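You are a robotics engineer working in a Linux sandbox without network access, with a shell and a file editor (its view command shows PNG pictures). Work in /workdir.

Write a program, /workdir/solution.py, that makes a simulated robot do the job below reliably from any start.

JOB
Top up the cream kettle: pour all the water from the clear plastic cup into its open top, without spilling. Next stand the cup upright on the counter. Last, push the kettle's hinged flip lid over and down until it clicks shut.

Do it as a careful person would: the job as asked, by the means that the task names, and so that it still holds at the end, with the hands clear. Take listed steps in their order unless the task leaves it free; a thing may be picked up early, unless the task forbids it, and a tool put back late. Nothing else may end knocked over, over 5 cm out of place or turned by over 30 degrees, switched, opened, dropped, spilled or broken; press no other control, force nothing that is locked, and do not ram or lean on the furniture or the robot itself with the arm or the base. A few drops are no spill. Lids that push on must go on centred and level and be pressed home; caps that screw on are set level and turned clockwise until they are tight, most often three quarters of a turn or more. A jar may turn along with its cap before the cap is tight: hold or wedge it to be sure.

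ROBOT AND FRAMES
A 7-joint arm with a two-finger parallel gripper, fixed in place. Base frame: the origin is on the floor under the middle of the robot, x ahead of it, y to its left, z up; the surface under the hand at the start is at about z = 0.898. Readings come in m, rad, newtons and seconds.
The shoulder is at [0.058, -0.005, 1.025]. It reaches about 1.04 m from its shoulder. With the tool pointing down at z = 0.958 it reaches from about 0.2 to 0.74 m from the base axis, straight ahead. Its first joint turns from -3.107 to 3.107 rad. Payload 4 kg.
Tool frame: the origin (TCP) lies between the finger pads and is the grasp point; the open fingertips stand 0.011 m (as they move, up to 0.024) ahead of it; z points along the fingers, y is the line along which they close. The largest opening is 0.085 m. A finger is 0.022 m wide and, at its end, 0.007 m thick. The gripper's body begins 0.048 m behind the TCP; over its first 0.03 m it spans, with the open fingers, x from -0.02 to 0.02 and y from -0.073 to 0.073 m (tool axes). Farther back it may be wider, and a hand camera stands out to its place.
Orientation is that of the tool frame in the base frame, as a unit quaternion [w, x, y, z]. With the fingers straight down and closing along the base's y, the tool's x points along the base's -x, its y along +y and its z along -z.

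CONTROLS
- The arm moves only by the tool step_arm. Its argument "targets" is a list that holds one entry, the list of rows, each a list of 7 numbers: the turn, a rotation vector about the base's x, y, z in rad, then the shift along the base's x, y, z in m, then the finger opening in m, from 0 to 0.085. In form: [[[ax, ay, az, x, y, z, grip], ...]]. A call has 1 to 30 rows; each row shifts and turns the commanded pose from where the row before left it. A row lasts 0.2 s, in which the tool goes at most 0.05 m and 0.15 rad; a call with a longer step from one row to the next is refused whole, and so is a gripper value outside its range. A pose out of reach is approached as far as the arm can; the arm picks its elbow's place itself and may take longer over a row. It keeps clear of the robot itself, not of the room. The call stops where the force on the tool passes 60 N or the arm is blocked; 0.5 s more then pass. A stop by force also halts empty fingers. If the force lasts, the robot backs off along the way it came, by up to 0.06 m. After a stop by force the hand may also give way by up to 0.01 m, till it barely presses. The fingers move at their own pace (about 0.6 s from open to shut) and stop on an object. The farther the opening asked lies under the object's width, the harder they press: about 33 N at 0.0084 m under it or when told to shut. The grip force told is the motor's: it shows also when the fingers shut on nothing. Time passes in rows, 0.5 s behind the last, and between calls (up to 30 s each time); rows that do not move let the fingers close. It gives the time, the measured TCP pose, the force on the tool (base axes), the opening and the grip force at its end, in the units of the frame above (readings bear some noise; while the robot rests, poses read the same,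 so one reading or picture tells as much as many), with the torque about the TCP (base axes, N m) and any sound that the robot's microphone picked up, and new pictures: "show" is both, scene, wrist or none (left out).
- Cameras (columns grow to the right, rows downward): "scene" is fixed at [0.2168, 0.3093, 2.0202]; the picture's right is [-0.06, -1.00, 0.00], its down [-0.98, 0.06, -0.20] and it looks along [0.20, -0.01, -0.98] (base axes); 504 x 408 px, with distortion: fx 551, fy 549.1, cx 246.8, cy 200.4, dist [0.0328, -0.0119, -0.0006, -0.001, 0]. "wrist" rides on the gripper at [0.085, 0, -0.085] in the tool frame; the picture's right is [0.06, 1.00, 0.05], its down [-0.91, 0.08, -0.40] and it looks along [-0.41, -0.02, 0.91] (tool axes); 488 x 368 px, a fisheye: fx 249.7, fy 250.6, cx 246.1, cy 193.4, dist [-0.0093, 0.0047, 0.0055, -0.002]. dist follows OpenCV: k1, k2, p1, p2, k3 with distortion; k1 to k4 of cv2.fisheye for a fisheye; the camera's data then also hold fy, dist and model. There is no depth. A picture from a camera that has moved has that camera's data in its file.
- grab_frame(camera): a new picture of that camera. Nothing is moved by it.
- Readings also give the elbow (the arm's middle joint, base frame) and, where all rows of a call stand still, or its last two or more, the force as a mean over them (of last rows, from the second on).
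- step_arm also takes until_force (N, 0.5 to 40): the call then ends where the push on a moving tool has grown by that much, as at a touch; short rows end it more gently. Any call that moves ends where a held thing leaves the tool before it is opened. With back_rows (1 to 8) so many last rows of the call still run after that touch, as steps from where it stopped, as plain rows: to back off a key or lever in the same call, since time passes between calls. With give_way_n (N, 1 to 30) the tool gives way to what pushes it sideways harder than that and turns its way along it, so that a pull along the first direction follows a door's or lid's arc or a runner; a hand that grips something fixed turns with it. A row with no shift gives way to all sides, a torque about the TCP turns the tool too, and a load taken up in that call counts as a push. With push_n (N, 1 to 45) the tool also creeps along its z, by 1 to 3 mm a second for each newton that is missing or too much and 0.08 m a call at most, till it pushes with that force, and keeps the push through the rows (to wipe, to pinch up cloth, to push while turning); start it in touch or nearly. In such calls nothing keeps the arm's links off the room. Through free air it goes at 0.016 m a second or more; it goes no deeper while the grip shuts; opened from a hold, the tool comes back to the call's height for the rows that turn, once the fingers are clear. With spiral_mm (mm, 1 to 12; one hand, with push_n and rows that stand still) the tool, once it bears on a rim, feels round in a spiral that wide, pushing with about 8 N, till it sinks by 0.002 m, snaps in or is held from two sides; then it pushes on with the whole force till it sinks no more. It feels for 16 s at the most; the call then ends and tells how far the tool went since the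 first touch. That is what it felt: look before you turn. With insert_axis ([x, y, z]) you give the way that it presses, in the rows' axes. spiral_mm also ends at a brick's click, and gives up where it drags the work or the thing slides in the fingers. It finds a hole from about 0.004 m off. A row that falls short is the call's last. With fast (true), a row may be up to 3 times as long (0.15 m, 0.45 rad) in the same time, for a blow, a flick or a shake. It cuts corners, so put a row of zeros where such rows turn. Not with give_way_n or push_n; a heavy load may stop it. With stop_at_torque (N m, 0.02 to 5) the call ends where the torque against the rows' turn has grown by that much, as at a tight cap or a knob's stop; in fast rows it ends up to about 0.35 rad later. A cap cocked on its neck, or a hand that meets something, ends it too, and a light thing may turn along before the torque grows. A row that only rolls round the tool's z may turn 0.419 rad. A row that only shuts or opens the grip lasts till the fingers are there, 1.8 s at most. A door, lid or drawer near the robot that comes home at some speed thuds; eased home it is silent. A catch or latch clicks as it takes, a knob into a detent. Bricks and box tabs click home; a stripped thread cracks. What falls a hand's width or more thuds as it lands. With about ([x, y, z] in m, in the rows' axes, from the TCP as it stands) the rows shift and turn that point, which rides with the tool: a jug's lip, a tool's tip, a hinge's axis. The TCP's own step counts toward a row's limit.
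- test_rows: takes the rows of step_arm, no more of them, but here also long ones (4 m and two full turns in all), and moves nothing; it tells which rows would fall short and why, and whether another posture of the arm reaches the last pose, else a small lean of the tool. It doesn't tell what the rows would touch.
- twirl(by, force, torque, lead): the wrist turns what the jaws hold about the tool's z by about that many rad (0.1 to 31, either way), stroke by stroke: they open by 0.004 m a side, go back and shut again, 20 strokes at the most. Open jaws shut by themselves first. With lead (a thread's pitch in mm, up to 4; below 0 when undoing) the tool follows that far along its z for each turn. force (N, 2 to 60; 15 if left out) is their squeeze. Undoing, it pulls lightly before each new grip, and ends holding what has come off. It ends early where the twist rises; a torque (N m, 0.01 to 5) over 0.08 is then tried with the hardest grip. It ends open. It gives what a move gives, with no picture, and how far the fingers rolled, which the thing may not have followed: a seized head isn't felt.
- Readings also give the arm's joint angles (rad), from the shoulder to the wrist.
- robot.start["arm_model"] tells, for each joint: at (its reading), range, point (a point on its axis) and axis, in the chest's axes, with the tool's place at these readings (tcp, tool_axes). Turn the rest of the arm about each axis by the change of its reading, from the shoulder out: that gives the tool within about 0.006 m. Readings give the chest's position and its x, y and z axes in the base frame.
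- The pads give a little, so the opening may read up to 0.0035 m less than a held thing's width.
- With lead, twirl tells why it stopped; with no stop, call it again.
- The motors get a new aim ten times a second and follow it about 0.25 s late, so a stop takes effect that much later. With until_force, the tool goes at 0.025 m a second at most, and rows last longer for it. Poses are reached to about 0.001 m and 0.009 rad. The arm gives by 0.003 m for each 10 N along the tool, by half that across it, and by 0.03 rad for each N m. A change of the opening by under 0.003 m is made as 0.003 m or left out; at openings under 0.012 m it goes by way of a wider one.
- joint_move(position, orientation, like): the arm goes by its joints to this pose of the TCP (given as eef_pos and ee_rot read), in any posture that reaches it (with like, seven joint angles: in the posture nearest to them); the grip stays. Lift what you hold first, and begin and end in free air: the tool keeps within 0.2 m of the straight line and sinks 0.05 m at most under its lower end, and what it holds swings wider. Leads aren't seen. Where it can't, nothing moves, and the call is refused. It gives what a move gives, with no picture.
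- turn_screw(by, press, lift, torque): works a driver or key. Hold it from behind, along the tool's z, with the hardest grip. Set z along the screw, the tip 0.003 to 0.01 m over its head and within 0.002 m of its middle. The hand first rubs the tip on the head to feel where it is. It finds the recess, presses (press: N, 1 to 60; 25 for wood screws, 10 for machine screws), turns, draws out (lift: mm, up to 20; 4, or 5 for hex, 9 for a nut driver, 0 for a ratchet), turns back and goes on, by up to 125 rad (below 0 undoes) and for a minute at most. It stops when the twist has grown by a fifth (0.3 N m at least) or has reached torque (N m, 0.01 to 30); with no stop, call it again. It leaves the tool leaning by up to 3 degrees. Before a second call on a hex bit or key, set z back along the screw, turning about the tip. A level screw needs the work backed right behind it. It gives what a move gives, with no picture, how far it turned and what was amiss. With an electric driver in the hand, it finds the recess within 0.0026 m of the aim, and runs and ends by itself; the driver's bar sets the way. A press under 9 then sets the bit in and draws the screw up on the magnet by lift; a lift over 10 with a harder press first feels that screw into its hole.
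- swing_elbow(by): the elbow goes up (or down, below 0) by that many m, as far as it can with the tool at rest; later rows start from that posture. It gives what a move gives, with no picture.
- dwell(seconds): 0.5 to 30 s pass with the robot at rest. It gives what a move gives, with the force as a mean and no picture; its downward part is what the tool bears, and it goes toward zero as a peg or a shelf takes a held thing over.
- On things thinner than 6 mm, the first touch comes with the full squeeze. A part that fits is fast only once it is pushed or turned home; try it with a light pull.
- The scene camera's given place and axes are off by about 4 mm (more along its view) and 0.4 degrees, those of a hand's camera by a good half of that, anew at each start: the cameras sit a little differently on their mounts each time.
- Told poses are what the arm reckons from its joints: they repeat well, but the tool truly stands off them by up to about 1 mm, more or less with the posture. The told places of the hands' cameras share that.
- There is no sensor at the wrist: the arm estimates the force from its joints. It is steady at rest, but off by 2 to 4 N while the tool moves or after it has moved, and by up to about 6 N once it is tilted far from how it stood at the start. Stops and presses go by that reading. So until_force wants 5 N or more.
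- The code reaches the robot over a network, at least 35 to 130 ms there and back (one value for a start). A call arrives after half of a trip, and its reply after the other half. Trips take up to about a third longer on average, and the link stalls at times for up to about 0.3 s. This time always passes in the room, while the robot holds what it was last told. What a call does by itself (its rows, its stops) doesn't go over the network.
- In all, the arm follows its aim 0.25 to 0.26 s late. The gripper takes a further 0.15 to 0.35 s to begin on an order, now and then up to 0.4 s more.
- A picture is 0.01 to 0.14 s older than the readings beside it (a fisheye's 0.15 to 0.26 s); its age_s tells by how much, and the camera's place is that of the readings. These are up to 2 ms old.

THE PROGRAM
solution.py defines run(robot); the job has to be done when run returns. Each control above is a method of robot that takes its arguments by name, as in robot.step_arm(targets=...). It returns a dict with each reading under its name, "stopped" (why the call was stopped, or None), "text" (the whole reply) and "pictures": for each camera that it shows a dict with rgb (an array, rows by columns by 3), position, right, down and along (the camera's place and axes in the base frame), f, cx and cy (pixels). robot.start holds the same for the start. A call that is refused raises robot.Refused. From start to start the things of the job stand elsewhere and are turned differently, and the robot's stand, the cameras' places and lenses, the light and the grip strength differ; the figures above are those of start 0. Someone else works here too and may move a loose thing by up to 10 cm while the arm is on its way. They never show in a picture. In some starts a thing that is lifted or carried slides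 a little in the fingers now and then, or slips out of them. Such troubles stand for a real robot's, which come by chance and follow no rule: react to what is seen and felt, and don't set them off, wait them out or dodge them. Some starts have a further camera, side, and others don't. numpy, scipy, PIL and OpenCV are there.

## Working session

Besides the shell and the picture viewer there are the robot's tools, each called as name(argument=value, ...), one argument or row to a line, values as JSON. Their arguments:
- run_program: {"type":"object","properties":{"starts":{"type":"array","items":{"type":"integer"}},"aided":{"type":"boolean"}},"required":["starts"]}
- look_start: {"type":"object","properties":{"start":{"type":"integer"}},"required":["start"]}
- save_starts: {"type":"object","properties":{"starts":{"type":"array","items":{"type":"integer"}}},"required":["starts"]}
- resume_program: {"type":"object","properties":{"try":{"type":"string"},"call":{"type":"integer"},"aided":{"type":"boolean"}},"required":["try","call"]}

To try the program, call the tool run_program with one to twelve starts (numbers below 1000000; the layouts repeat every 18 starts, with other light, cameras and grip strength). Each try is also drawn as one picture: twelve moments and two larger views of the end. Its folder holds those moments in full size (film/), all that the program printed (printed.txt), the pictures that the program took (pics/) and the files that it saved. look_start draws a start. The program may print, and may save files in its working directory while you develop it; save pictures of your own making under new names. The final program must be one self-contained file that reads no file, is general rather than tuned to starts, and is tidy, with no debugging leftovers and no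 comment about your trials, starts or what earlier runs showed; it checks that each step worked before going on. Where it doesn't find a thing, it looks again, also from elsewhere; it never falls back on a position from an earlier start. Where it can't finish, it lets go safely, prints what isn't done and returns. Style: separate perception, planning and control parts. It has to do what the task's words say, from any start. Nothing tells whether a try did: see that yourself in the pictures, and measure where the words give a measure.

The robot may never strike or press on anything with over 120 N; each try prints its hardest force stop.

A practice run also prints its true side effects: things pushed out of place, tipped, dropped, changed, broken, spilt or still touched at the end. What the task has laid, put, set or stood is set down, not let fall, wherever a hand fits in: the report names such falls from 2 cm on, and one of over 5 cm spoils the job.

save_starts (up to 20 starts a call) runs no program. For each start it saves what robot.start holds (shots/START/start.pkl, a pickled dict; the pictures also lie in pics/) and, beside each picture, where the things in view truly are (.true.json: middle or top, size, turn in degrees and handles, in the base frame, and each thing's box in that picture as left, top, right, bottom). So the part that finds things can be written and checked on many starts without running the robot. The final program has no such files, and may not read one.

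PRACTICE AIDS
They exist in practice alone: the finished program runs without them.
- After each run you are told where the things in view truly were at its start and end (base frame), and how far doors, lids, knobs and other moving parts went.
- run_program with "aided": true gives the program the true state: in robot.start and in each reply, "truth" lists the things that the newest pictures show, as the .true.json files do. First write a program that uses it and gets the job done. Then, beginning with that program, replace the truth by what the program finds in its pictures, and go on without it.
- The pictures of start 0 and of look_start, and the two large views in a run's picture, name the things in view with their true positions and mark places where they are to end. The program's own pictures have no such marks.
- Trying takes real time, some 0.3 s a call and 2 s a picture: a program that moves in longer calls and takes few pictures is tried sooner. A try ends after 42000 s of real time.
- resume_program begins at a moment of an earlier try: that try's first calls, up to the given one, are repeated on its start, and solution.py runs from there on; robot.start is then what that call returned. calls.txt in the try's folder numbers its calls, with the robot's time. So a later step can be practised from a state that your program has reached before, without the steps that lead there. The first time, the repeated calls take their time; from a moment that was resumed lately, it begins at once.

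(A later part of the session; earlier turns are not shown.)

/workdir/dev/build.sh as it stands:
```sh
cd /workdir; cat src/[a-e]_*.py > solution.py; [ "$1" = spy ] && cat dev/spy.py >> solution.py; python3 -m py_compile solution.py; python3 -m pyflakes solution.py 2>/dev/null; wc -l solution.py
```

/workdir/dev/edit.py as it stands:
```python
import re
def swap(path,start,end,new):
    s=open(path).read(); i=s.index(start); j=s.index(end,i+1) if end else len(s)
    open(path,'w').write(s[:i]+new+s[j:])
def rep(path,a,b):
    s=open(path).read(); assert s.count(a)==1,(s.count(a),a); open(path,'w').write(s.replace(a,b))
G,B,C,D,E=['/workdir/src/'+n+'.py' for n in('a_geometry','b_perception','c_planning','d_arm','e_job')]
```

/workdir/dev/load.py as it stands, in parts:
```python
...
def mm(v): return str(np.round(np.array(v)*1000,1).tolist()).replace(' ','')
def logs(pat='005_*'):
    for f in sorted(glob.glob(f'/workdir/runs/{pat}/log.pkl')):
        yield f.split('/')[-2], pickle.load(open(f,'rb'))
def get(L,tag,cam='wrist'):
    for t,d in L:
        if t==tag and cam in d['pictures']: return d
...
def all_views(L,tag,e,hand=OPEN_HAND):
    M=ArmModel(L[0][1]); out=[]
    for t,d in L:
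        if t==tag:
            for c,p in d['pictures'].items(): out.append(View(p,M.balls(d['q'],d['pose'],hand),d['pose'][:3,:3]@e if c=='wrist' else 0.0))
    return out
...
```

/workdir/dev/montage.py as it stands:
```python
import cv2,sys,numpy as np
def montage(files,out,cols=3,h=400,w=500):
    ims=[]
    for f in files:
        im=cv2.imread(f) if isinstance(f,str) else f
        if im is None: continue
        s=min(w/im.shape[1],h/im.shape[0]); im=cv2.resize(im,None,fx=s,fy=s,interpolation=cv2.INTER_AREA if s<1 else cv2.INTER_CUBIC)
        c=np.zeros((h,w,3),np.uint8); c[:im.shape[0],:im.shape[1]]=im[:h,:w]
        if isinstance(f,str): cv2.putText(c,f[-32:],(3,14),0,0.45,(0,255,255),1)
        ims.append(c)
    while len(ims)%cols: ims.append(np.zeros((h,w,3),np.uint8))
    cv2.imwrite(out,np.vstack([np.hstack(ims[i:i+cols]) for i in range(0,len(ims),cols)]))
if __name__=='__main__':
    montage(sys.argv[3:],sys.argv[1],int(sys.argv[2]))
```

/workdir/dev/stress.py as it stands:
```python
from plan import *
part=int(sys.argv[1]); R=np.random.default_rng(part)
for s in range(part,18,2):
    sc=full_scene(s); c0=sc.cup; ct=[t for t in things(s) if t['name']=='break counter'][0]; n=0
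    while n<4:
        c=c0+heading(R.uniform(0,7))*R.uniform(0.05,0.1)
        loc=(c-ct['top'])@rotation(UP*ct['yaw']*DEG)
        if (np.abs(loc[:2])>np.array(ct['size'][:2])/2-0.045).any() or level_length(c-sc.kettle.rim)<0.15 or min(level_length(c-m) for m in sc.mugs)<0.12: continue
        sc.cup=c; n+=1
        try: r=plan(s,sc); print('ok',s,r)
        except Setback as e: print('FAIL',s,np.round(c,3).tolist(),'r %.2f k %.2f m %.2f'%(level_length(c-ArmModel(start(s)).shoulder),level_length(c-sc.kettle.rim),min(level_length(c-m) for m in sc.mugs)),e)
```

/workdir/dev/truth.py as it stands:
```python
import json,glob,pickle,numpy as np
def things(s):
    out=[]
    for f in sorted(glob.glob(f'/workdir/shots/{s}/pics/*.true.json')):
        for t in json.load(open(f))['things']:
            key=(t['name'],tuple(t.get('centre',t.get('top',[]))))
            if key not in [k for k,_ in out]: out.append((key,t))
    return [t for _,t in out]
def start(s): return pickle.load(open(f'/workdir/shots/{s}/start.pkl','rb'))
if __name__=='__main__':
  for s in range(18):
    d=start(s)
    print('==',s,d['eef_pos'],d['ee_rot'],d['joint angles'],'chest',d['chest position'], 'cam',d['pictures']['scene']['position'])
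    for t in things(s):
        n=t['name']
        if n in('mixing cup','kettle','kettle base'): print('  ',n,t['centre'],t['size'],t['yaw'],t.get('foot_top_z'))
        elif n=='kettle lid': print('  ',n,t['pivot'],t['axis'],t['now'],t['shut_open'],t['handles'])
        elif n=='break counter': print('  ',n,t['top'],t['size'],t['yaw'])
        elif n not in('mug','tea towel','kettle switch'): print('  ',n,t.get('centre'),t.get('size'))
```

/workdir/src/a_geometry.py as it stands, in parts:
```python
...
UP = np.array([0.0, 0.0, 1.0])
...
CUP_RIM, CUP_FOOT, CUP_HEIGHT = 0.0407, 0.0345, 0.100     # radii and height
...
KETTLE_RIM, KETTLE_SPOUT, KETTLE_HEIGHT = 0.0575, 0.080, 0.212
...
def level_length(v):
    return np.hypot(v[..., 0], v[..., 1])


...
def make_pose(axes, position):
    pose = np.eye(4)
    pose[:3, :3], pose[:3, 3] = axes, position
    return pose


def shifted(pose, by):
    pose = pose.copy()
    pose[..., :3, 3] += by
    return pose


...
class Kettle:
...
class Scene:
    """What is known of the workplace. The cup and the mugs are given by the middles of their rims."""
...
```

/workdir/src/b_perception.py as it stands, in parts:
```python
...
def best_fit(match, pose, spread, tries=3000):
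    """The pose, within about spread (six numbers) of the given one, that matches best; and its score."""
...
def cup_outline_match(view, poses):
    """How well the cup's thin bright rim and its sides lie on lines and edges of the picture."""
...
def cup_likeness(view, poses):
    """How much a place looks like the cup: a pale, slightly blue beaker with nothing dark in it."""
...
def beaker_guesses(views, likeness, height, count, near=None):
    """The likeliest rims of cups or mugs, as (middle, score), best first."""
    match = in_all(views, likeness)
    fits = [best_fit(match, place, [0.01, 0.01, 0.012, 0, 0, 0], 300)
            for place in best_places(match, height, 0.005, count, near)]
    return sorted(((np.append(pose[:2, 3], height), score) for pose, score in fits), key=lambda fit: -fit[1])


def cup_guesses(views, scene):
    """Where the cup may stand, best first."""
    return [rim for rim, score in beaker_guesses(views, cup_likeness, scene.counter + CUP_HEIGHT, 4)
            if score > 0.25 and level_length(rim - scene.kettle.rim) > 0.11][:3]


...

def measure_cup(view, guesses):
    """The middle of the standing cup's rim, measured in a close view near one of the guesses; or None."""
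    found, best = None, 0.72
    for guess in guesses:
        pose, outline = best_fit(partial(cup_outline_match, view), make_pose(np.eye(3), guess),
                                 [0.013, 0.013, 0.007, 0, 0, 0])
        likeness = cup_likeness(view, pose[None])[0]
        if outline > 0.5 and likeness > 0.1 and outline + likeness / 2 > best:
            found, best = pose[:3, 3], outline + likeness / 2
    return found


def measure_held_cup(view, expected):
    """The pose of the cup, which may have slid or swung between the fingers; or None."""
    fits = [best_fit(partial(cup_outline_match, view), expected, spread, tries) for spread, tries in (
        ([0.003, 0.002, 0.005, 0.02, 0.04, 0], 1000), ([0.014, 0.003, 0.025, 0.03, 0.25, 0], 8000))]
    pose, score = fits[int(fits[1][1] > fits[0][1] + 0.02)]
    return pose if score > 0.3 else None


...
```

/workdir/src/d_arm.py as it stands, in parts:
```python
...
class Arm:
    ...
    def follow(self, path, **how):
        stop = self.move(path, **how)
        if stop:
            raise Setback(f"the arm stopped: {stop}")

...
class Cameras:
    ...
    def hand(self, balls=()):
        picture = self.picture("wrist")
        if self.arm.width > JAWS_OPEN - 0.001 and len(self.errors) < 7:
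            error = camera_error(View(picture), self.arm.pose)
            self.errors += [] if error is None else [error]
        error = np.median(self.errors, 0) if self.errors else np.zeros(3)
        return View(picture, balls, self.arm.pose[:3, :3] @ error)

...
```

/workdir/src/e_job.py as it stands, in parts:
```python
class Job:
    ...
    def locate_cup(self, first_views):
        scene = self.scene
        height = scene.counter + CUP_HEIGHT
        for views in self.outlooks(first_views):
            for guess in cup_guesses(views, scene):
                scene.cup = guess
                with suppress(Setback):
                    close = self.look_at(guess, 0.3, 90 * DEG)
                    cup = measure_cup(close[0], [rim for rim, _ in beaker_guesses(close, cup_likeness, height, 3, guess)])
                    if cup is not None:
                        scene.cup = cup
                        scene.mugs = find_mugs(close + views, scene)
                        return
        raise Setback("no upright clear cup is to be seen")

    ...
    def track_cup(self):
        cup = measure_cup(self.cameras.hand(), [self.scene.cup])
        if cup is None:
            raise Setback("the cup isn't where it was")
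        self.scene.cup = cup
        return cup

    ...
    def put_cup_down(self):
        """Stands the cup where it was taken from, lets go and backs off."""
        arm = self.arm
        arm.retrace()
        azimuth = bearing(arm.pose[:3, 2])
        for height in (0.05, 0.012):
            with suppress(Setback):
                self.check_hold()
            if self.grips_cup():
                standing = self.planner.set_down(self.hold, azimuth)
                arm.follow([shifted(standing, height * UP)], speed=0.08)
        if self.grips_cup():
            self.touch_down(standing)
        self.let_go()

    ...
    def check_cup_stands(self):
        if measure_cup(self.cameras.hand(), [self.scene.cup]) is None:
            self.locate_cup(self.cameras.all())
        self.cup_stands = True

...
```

View /workdir/dev/z.png

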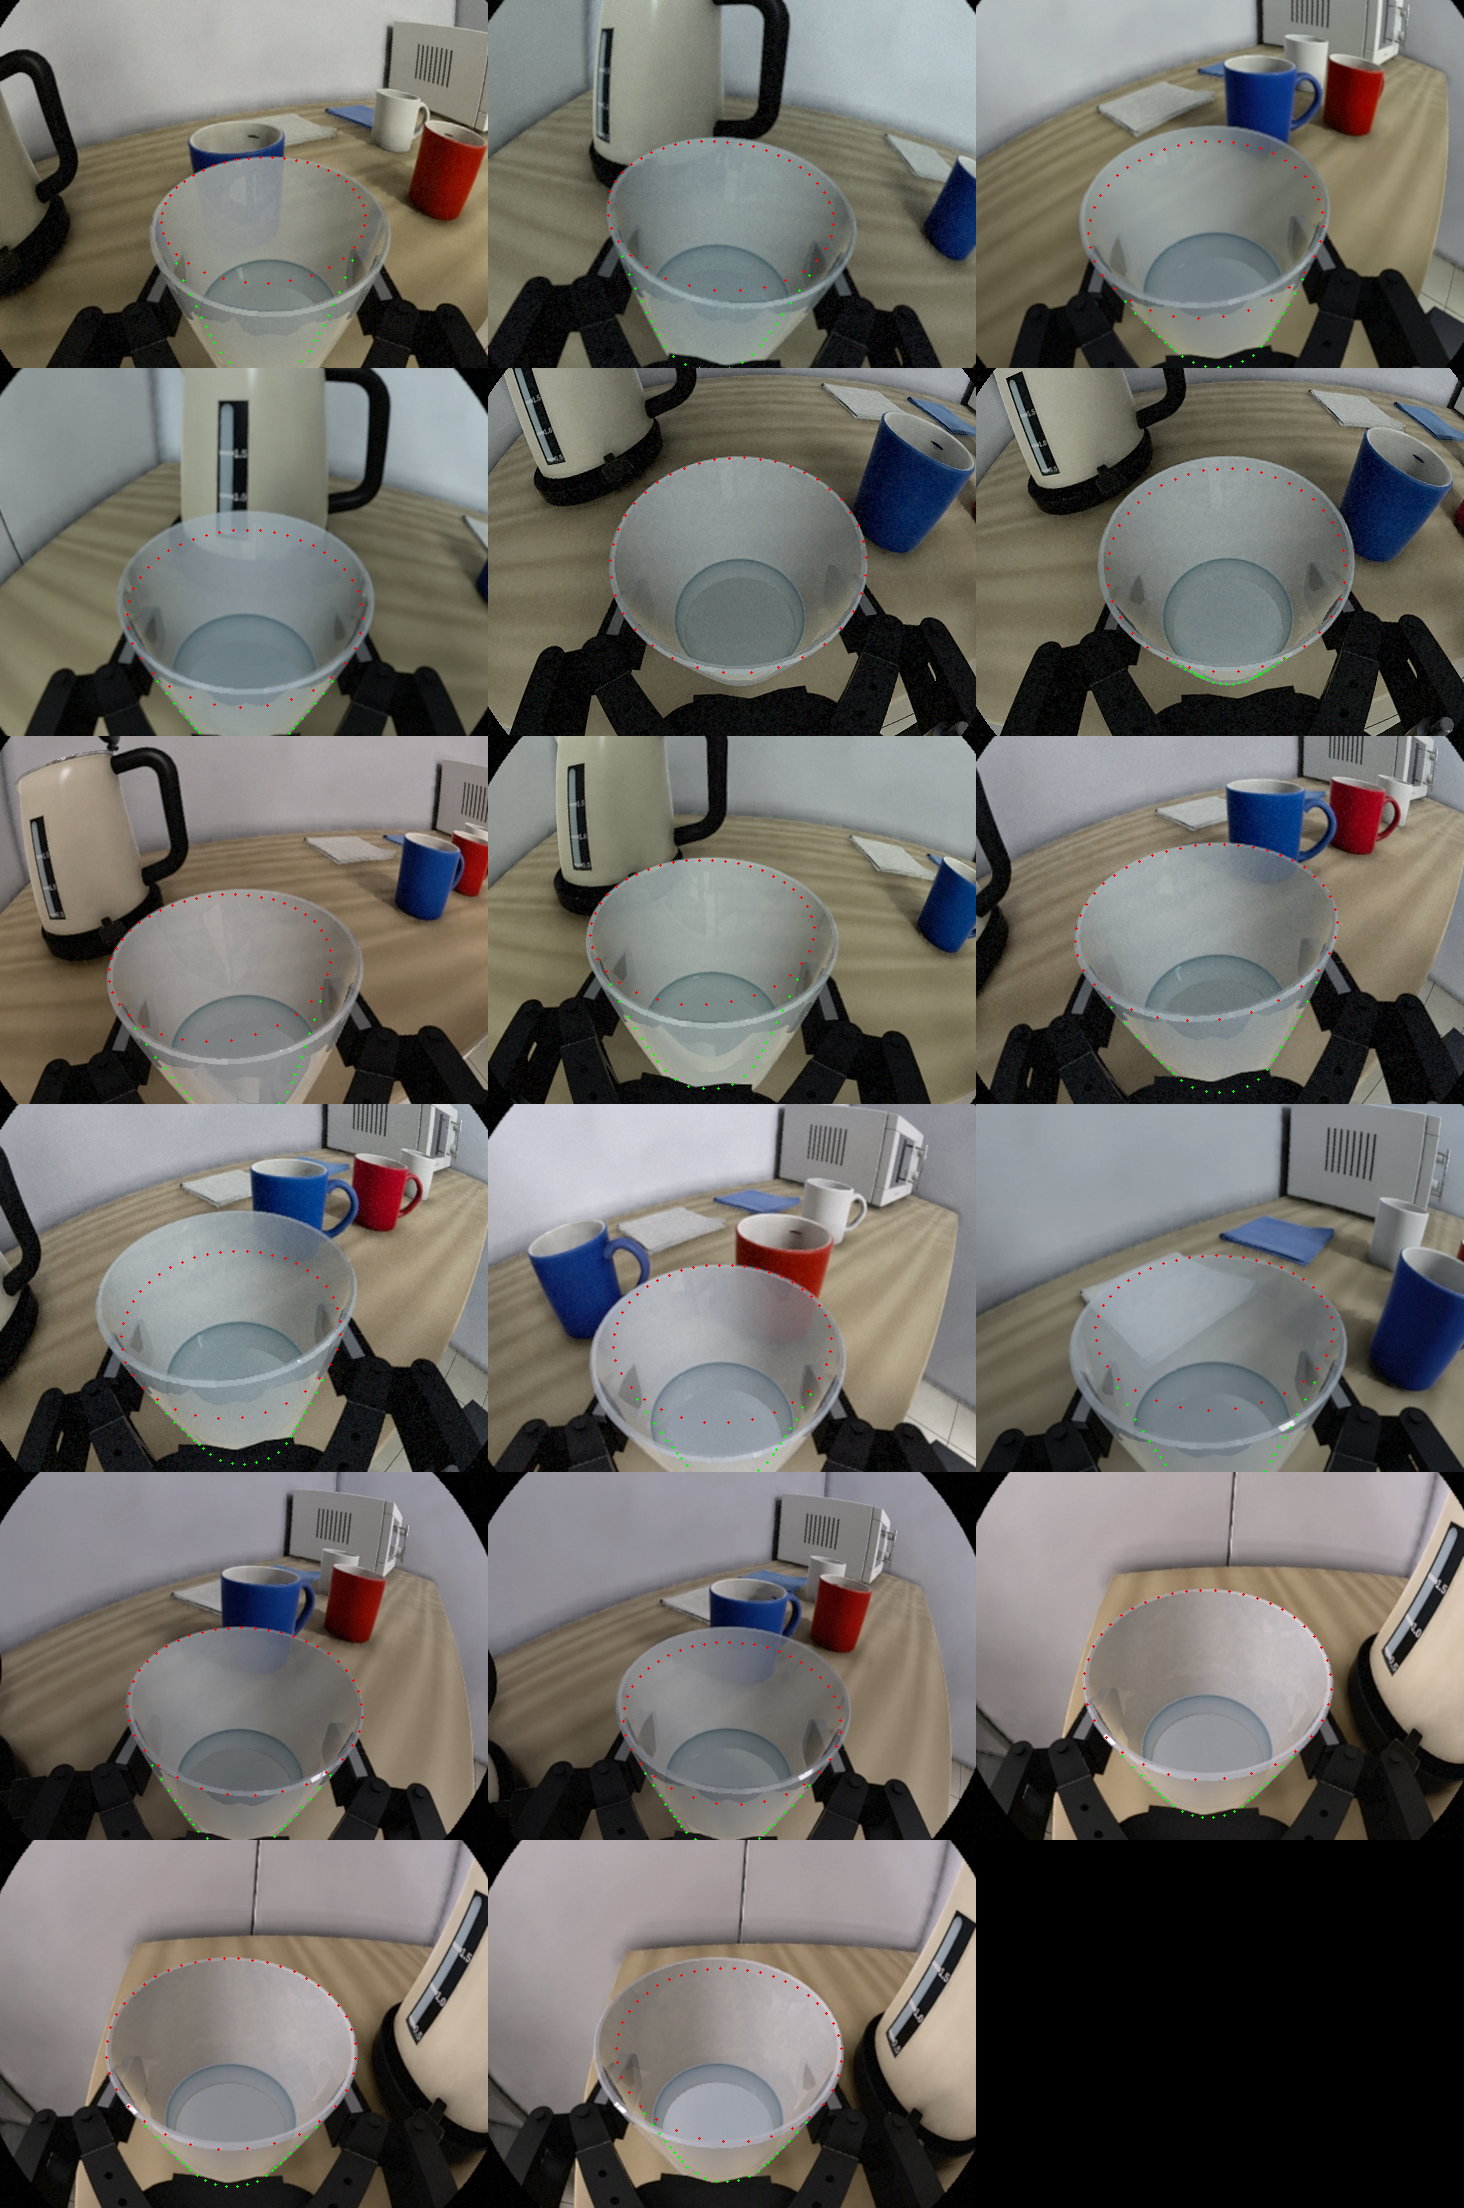

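```bash
cd /workdir/dev && cut -c1-150 ../runs/011_start112/trace.txt | awk '{print $1,$2,$3,$4,$5,$6,$7}' | head -40; cat review.py faults.py; grep -n "gap\|stress" stress.sh | head
```

```text
1 survey step_ 1.0 [0.3727,0.0046,1.1289] f [0.0,0.0,0.0]
2 PIC survey0 hold None cup None
5 survey step_ 2.4 [0.3731,0.0045,1.1781] f [0.9,-0.4,0.6]
6 inspect_kettle joint 6.5 [0.4088,0.0537,1.2281] f [0.0,0.6,0.2]
7 inspect_kettle joint 9.3 [0.4404,0.1188,1.2691] f [1.1,-0.8,-0.6]
8 inspect_kettle joint 12.2 [0.4689,0.1977,1.2917] f [1.5,-1.8,0.5]
9 inspect_kettle joint 15.0 [0.4962,0.2831,1.2916] f [-0.3,-0.5,1.4]
10 inspect_kettle joint 17.9 [0.5245,0.3689,1.2684] f [0.1,-0.2,1.0]
11 PIC inspect_kettle0 hold None cup None
14 locate_cup joint 25.9 [0.4181,0.015,1.3279] f [-0.2,-1.0,1.6]
15 locate_cup joint 27.7 [0.4073,-0.1751,1.266] f [0.8,-0.7,-0.6]
16 locate_cup joint 30.1 [0.5933,-0.2815,1.1931] f [0.7,-0.3,0.3]
17 PIC locate_cup0 hold None cup [0.6131,-0.2927,1.001]
20 locate_cup joint 32.0 [0.5976,-0.3198,1.192] f [-0.9,0.2,0.5]
21 PIC locate_cup1 hold None cup [0.6167,-0.332,1.001]
24 locate_cup joint 35.4 [0.5427,0.043,1.2085] f [-0.9,-1.0,0.0]
25 locate_cup joint 37.7 [0.3202,0.2262,1.1927] f [-0.1,-0.9,-0.5]
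26 PIC locate_cup2 hold None cup [0.3384,0.2412,1.001]
29 take_cup joint 48.5 [0.3606,0.3188,1.187] f [-0.4,-0.3,0.6]
30 take_cup joint 50.7 [0.4228,0.3456,1.1971] f [-0.5,-0.1,0.5]
31 take_cup joint 53.8 [0.4236,0.3709,1.1733] f [-1.1,-0.4,0.7]
32 take_cup joint 56.1 [0.3658,0.3518,1.108] f [-0.7,-0.5,-0.1]
33 take_cup joint 58.4 [0.2634,0.2477,1.0603] f [-0.5,-1.8,0.6]
34 PIC take_cup0 hold None cup [0.3377,0.2345,1.0]
35 take_cup step_ 61.1 [0.2651,0.2469,1.0102] f [-0.9,-1.3,1.3]
36 PIC take_cup1 hold None cup [0.339,0.2338,1.0008]
37 take_cup step_ 63.7 [0.2649,0.2464,0.9605] f [-0.7,-1.2,1.6]
38 PIC take_cup2 hold None cup [0.3387,0.2341,1.0003]
39 take_cup step_ 65.6 [0.2983,0.2418,0.9602] f [-0.8,-1.6,1.5]
40 PIC take_cup3 hold None cup [0.3381,0.2342,1.0]
41 take_cup step_ 67.5 [0.3333,0.2345,0.9595] f [-1.3,-2.1,0.0]
42 PIC take_cup4 hold None cup [0.3386,0.2338,0.9998]
43 take_cup step_ 69.6 [0.3331,0.2346,0.9597] f [-1.2,-2.1,0.2]
44 take_cup step_ 70.5 [0.3328,0.2346,0.9748] f [-0.2,-2.0,0.1]
45 grips_cup step_ 71.5 [0.3329,0.2347,0.9751] f [-0.2,-1.9,-0.2]
46 PIC take_cup5 hold [39.1,0.4,-12.2] cup [0.3384,0.2334,1.0001]
47 bring_to_kettle step_ 73.2 [0.333,0.2341,1.0936] f [-0.6,-2.0,-1.1]
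48 PIC bring_to_kettle0 hold [39.1,0.2,-11.3] cup [0.3384,0.2334,1.0001]
49 plan_delivery test_ None None f None
50 bring_to_kettle step_ 77.7 [0.4019,0.289,1.3202] f [-0.9,-1.3,-1.7]
from load import *
import re
cols=[]
for n,L in logs(sys.argv[1]+'_*'):
    tags=[t for t,d in L if 'wrist' in d['pictures']]
    last=lambda p:([t for t in tags if t.startswith(p)] or ['start'])[-1]
    c=[draw(vw(L,last(p)),[],None,1) for p in ('bring','pour','check_cup','shut_lid')]
    cv2.putText(c[0],n,(5,30),0,1,(0,255,255),2); cols.append(c)
    T=open(f'/workdir/runs/{n}/trace.txt').read().split('\n')
    H=np.array([d['hold'][:3,3] for t,d in L if d.get('hold') is not None])
    g=[float(m[1]) for l in T for m in [re.search(r' g 0\.0[678]\d* ([\d.]+)',l)] if m]
    F=lambda l:np.array(eval(re.search(r' f (\[.*?\])',l)[1]))
    pr=[('%.0f'%F(l)[2])+('!' if 'click' in l else '') for l in T if 'press_lid' in l]
    other=max((np.linalg.norm(F(l)),l.split()[1]) for l in T if ' f [' in l and 'press_lid' not in l)
    print(n,'pics',len(tags),'slide',mm(np.ptp(H,axis=0)) if len(H) else '','grip %.0f'%max(g),'press',' '.join(pr),'maxf %.0f %s'%other,[(l.split()[1],re.search(r"heard': '(.*?)'",l)[1]) for l in T if 'heard' in l and 'press_lid' not in l],[l[:80] for l in T if 'REFUSED' in l or 'fall short' in l])
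montage([c[i] for i in range(4) for c in cols],'/workdir/dev/z.png',len(cols),int(0.76*min(250,1500//len(cols))),min(250,1500//len(cols)))


def once(obj,name,after):
    f=getattr(obj,name); n=[0]
    def g(self,*a,**k):
        r=f(self,*a,**k); n[0]+=1; after(self,n[0]); return r
    setattr(obj,name,g)
def _cup(j,n):
    if n==1: j.scene.cup=j.scene.cup+[0.05,0.06,0]
def _kettle(j,n):
    if n==1: j.scene.kettle=Kettle(j.scene.kettle.rim+[0.03,-0.04,0],j.scene.kettle.yaw)
once(Job,'locate_cup',_cup); once(Job,'take_cup',_kettle)
_kg,_cg,_press,_cnt=kettle_guesses,cup_guesses,Job.press_lid,{'k':0,'c':0,'p':0}
def kettle_guesses(*a):
    _cnt['k']+=1; return [] if _cnt['k']==1 else _kg(*a)
def cup_guesses(*a):
    _cnt['c']+=1; return [] if _cnt['c']<=4 else _cg(*a)
def press_lid(self):
    _cnt['p']+=1
    if _cnt['p']>1: _press(self)
Job.press_lid=press_lid
1:export OMP_NUM_THREADS=1; python3 stress.py 0 > s0.txt 2>&1 & python3 stress.py 1 > s1.txt 2>&1; wait; cat s0.txt s1.txt | grep -c ^ok; cat s0.txt s1.txt | grep -v ^ok; cat s0.txt s1.txt | grep ^ok | awk '$6>17 || $8<5' | cut -c1-100
```

```bash
cd /workdir/dev && cat > e1.py <<'EOF'
from edit import *
swap(B,'def measure_cup(view, guesses):','def measure_held_cup','''def measure_cup(view, expected):
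    """The middle of the standing cup's rim, in a close view near the expected place; or None."""
    pose, score = best_fit(partial(cup_outline_match, view), make_pose(np.eye(3), expected),
                           [0.013, 0.013, 0.007, 0, 0, 0])
    return pose[:3, 3] if score > 0.5 else None


def identify_cup(view, guesses):
    """As measure_cup, for that one of several guesses that is the clear cup and not a mug; or None."""
    found, best = None, 0.72
    for rim in (measure_cup(view, guess) for guess in guesses):
        if rim is not None:
            pose = make_pose(np.eye(3), rim)[None]
            outline, likeness = cup_outline_match(view, pose)[0], cup_likeness(view, pose)[0]
            if likeness > 0.1 and outline + likeness / 2 > best:
                found, best = rim, outline + likeness / 2
    return found


''')
rep(E,'''                    cup = measure_cup(close[0], [rim for rim, _ in beaker_guesses(close, cup_likeness, height, 3, guess)])
''','''                    nearby = beaker_guesses(close, cup_likeness, height, 3, guess)
                    cup = identify_cup(close[0], [rim for rim, _ in nearby])
''')
rep(E,'cup = measure_cup(self.cameras.hand(), [self.scene.cup])\n        if cup','cup = measure_cup(self.cameras.hand(), self.scene.cup)\n        if cup')
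rep(E,'if measure_cup(self.cameras.hand(), [self.scene.cup]) is None','if measure_cup(self.cameras.hand(), self.scene.cup) is None')
rep(E,'arm.follow([shifted(standing, height * UP)], speed=0.08)','arm.follow([shifted(standing, height * UP)], until_force=12)')
EOF
python3 e1.py && cat > guess.py <<'EOF'
from load import *
for name,L in logs(sys.argv[1]):
    d=get(L,'locate_cup0'); 
    if d is None: continue
    e=np.median(d['errors'],0); cup=get(L,'take_cup1')['cup']
    views=all_views(L,'inspect_kettle0',e)+all_views(L,'survey0',e)
    sc=Scene(d['kettle'][0][2]-KETTLE_HEIGHT,Kettle(*d['kettle']))
    print(name,len(views),[('C' if level_length(r-cup)<0.03 else mm(r[:2]/10),round(float(s),2)) for r,s in beaker_guesses(views,cup_likeness,sc.counter+CUP_HEIGHT,5)])
EOF
python3 guess.py '011_*'
```

```text
011_start108 4 [('C', 0.56), ('[73.2,-19.8]', 0.48), ('[63.8,6.4]', 0.39), ('[26.5,-35.3]', 0.31), ('[19.5,20.1]', 0.3)]
011_start109 6 [('C', 0.7), ('[67.3,-29.5]', 0.55), ('[8.2,-21.3]', 0.37), ('[13.3,-26.5]', 0.32), ('[23.4,-18.5]', 0.19)]
011_start110 6 [('C', 0.57), ('[34.1,-20.3]', 0.28), ('[64.6,-22.7]', 0.26), ('[20.0,-35.8]', 0.2), ('[23.4,41.4]', 0.14)]
011_start111 6 [('C', 0.73), ('[74.5,-20.8]', 0.49), ('[32.9,-12.3]', 0.35), ('[68.5,-18.3]', 0.32), ('[20.0,65.8]', 0.23)]
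011_start112 6 [('[61.3,-29.3]', 0.45), ('[61.7,-33.2]', 0.41), ('C', 0.36), ('[63.3,-5.7]', 0.21), ('[26.8,62.0]', 0.18)]
011_start113 4 [('C', 0.64), ('[46.9,-40.2]', 0.44), ('[67.2,-0.1]', 0.25), ('[29.5,-44.4]', 0.2), ('[50.4,29.9]', 0.18)]
011_start114 4 [('C', 0.76), ('[64.9,-9.0]', 0.4), ('[58.7,36.3]', 0.2), ('[30.3,55.2]', 0.14), ('[28.7,36.6]', 0.14)]
011_start115 6 [('C', 0.65), ('[67.7,-25.8]', 0.4), ('[47.3,-36.5]', 0.32), ('[66.6,-1.2]', 0.23), ('[32.2,-25.8]', 0.22)]
011_start116 4 [('C', 0.66), ('[69.6,-21.0]', 0.51), ('[19.0,61.0]', 0.39), ('[19.2,54.0]', 0.3), ('[18.8,67.6]', 0.3)]
011_start118 4 [('C', 0.71), ('[52.7,44.5]', 0.28), ('[21.6,-9.7]', 0.2), ('[86.9,28.9]', 0.19), ('[68.6,3.7]', 0.18)]
011_start121 4 [('C', 0.66), ('[60.6,-24.5]', 0.23), ('[29.0,-3.8]', 0.2), ('[55.9,23.9]', 0.17), ('[26.3,34.0]', 0.15)]
011_start123 4 [('[59.9,37.8]', 0.34), ('C', 0.31), ('[42.1,41.1]', 0.29), ('[29.8,67.8]', 0.21), ('[71.9,60.9]', 0.18)]
```

```bash
cd /workdir/dev && python3 - <<'EOF'
from edit import *
rep(B,'''scene.counter + CUP_HEIGHT, 4)
            if score > 0.25 and level_length(rim - scene.kettle.rim) > 0.11][:3]''','''scene.counter + CUP_HEIGHT, 5)
            if score > 0.22 and level_length(rim - scene.kettle.rim) > 0.11][:4]''')
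EOF
sh build.sh spy
```

```text
1330 solution.py
```

run_program(
  starts=[141],
)

```text
start 141: the program ran to its end; ended at 152 s after 87 calls; force stops 0; side effects: none; picture: runs/012_start141/film.png
truly, at the start (base frame, m): mixing cup middle [0.118, 0.527, 0.942], turned 104.0 degrees; kettle middle [0.295, 0.63, 1.006], turned -57.0 degrees; break counter top [0.641, 0.173, 0.892], turned -52.0 degrees; kettle lid middle [0.308, 0.612, 1.164], turned to 82.0 degrees (shut 0.0, open 82.0); mug middle [0.468, 0.209, 0.939], turned -12.0 degrees; mug middle [0.608, 0.206, 0.939], turned -99.0 degrees; mug middle [0.433, 0.4, 0.939], turned -50.0 degrees; tea towel middle [0.813, 0.181, 0.895], its own corners [[0.705, 0.185, 0.893], [0.709, 0.18, 0.895], [0.711, 0.183, 0.896], [0.712, 0.188, 0.898]], 27% lying open; tea towel middle [0.664, 0.37, 0.895], its own corners [[0.557, 0.383, 0.893], [0.56, 0.377, 0.895], [0.563, 0.38, 0.896], [0.564, 0.385, 0.898]], 27% lying open
truly, at the end (base frame, m): mixing cup middle [0.119, 0.526, 0.942], turned 104.0 degrees; kettle middle [0.295, 0.63, 1.006], turned -57.0 degrees; break counter top [0.641, 0.173, 0.892], turned -52.0 degrees; kettle lid middle [0.28, 0.653, 1.107], turned to -0.0 degrees (shut 0.0, open 82.0); kettle switch middle [0.228, 0.557, 0.93], turned to 0.0 degrees (shut 0.0, open 14.0); kettle base middle [0.28, 0.658, 0.903], turned -55.0 degrees; mug middle [0.433, 0.4, 0.939], turned -50.0 degrees
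truly, parts that move: kettle lid turns from 0 (shut) to 82 (open) degrees: 82 at the start, -0 to 82 on the way, -0 at the end; kettle switch turns from 0 (shut) to 14 (open) degrees: 0 at the start, 0 to 0 on the way, 0 at the end; spare glove drawer slides from 0 (shut) to 376 (open) mm: 0 at the start, 0 to 0 on the way, 0 at the end; towel drawer slides from 0 (shut) to 376 (open) mm: 0 at the start, 0 to 0 on the way, 0 at the end
undone []
```

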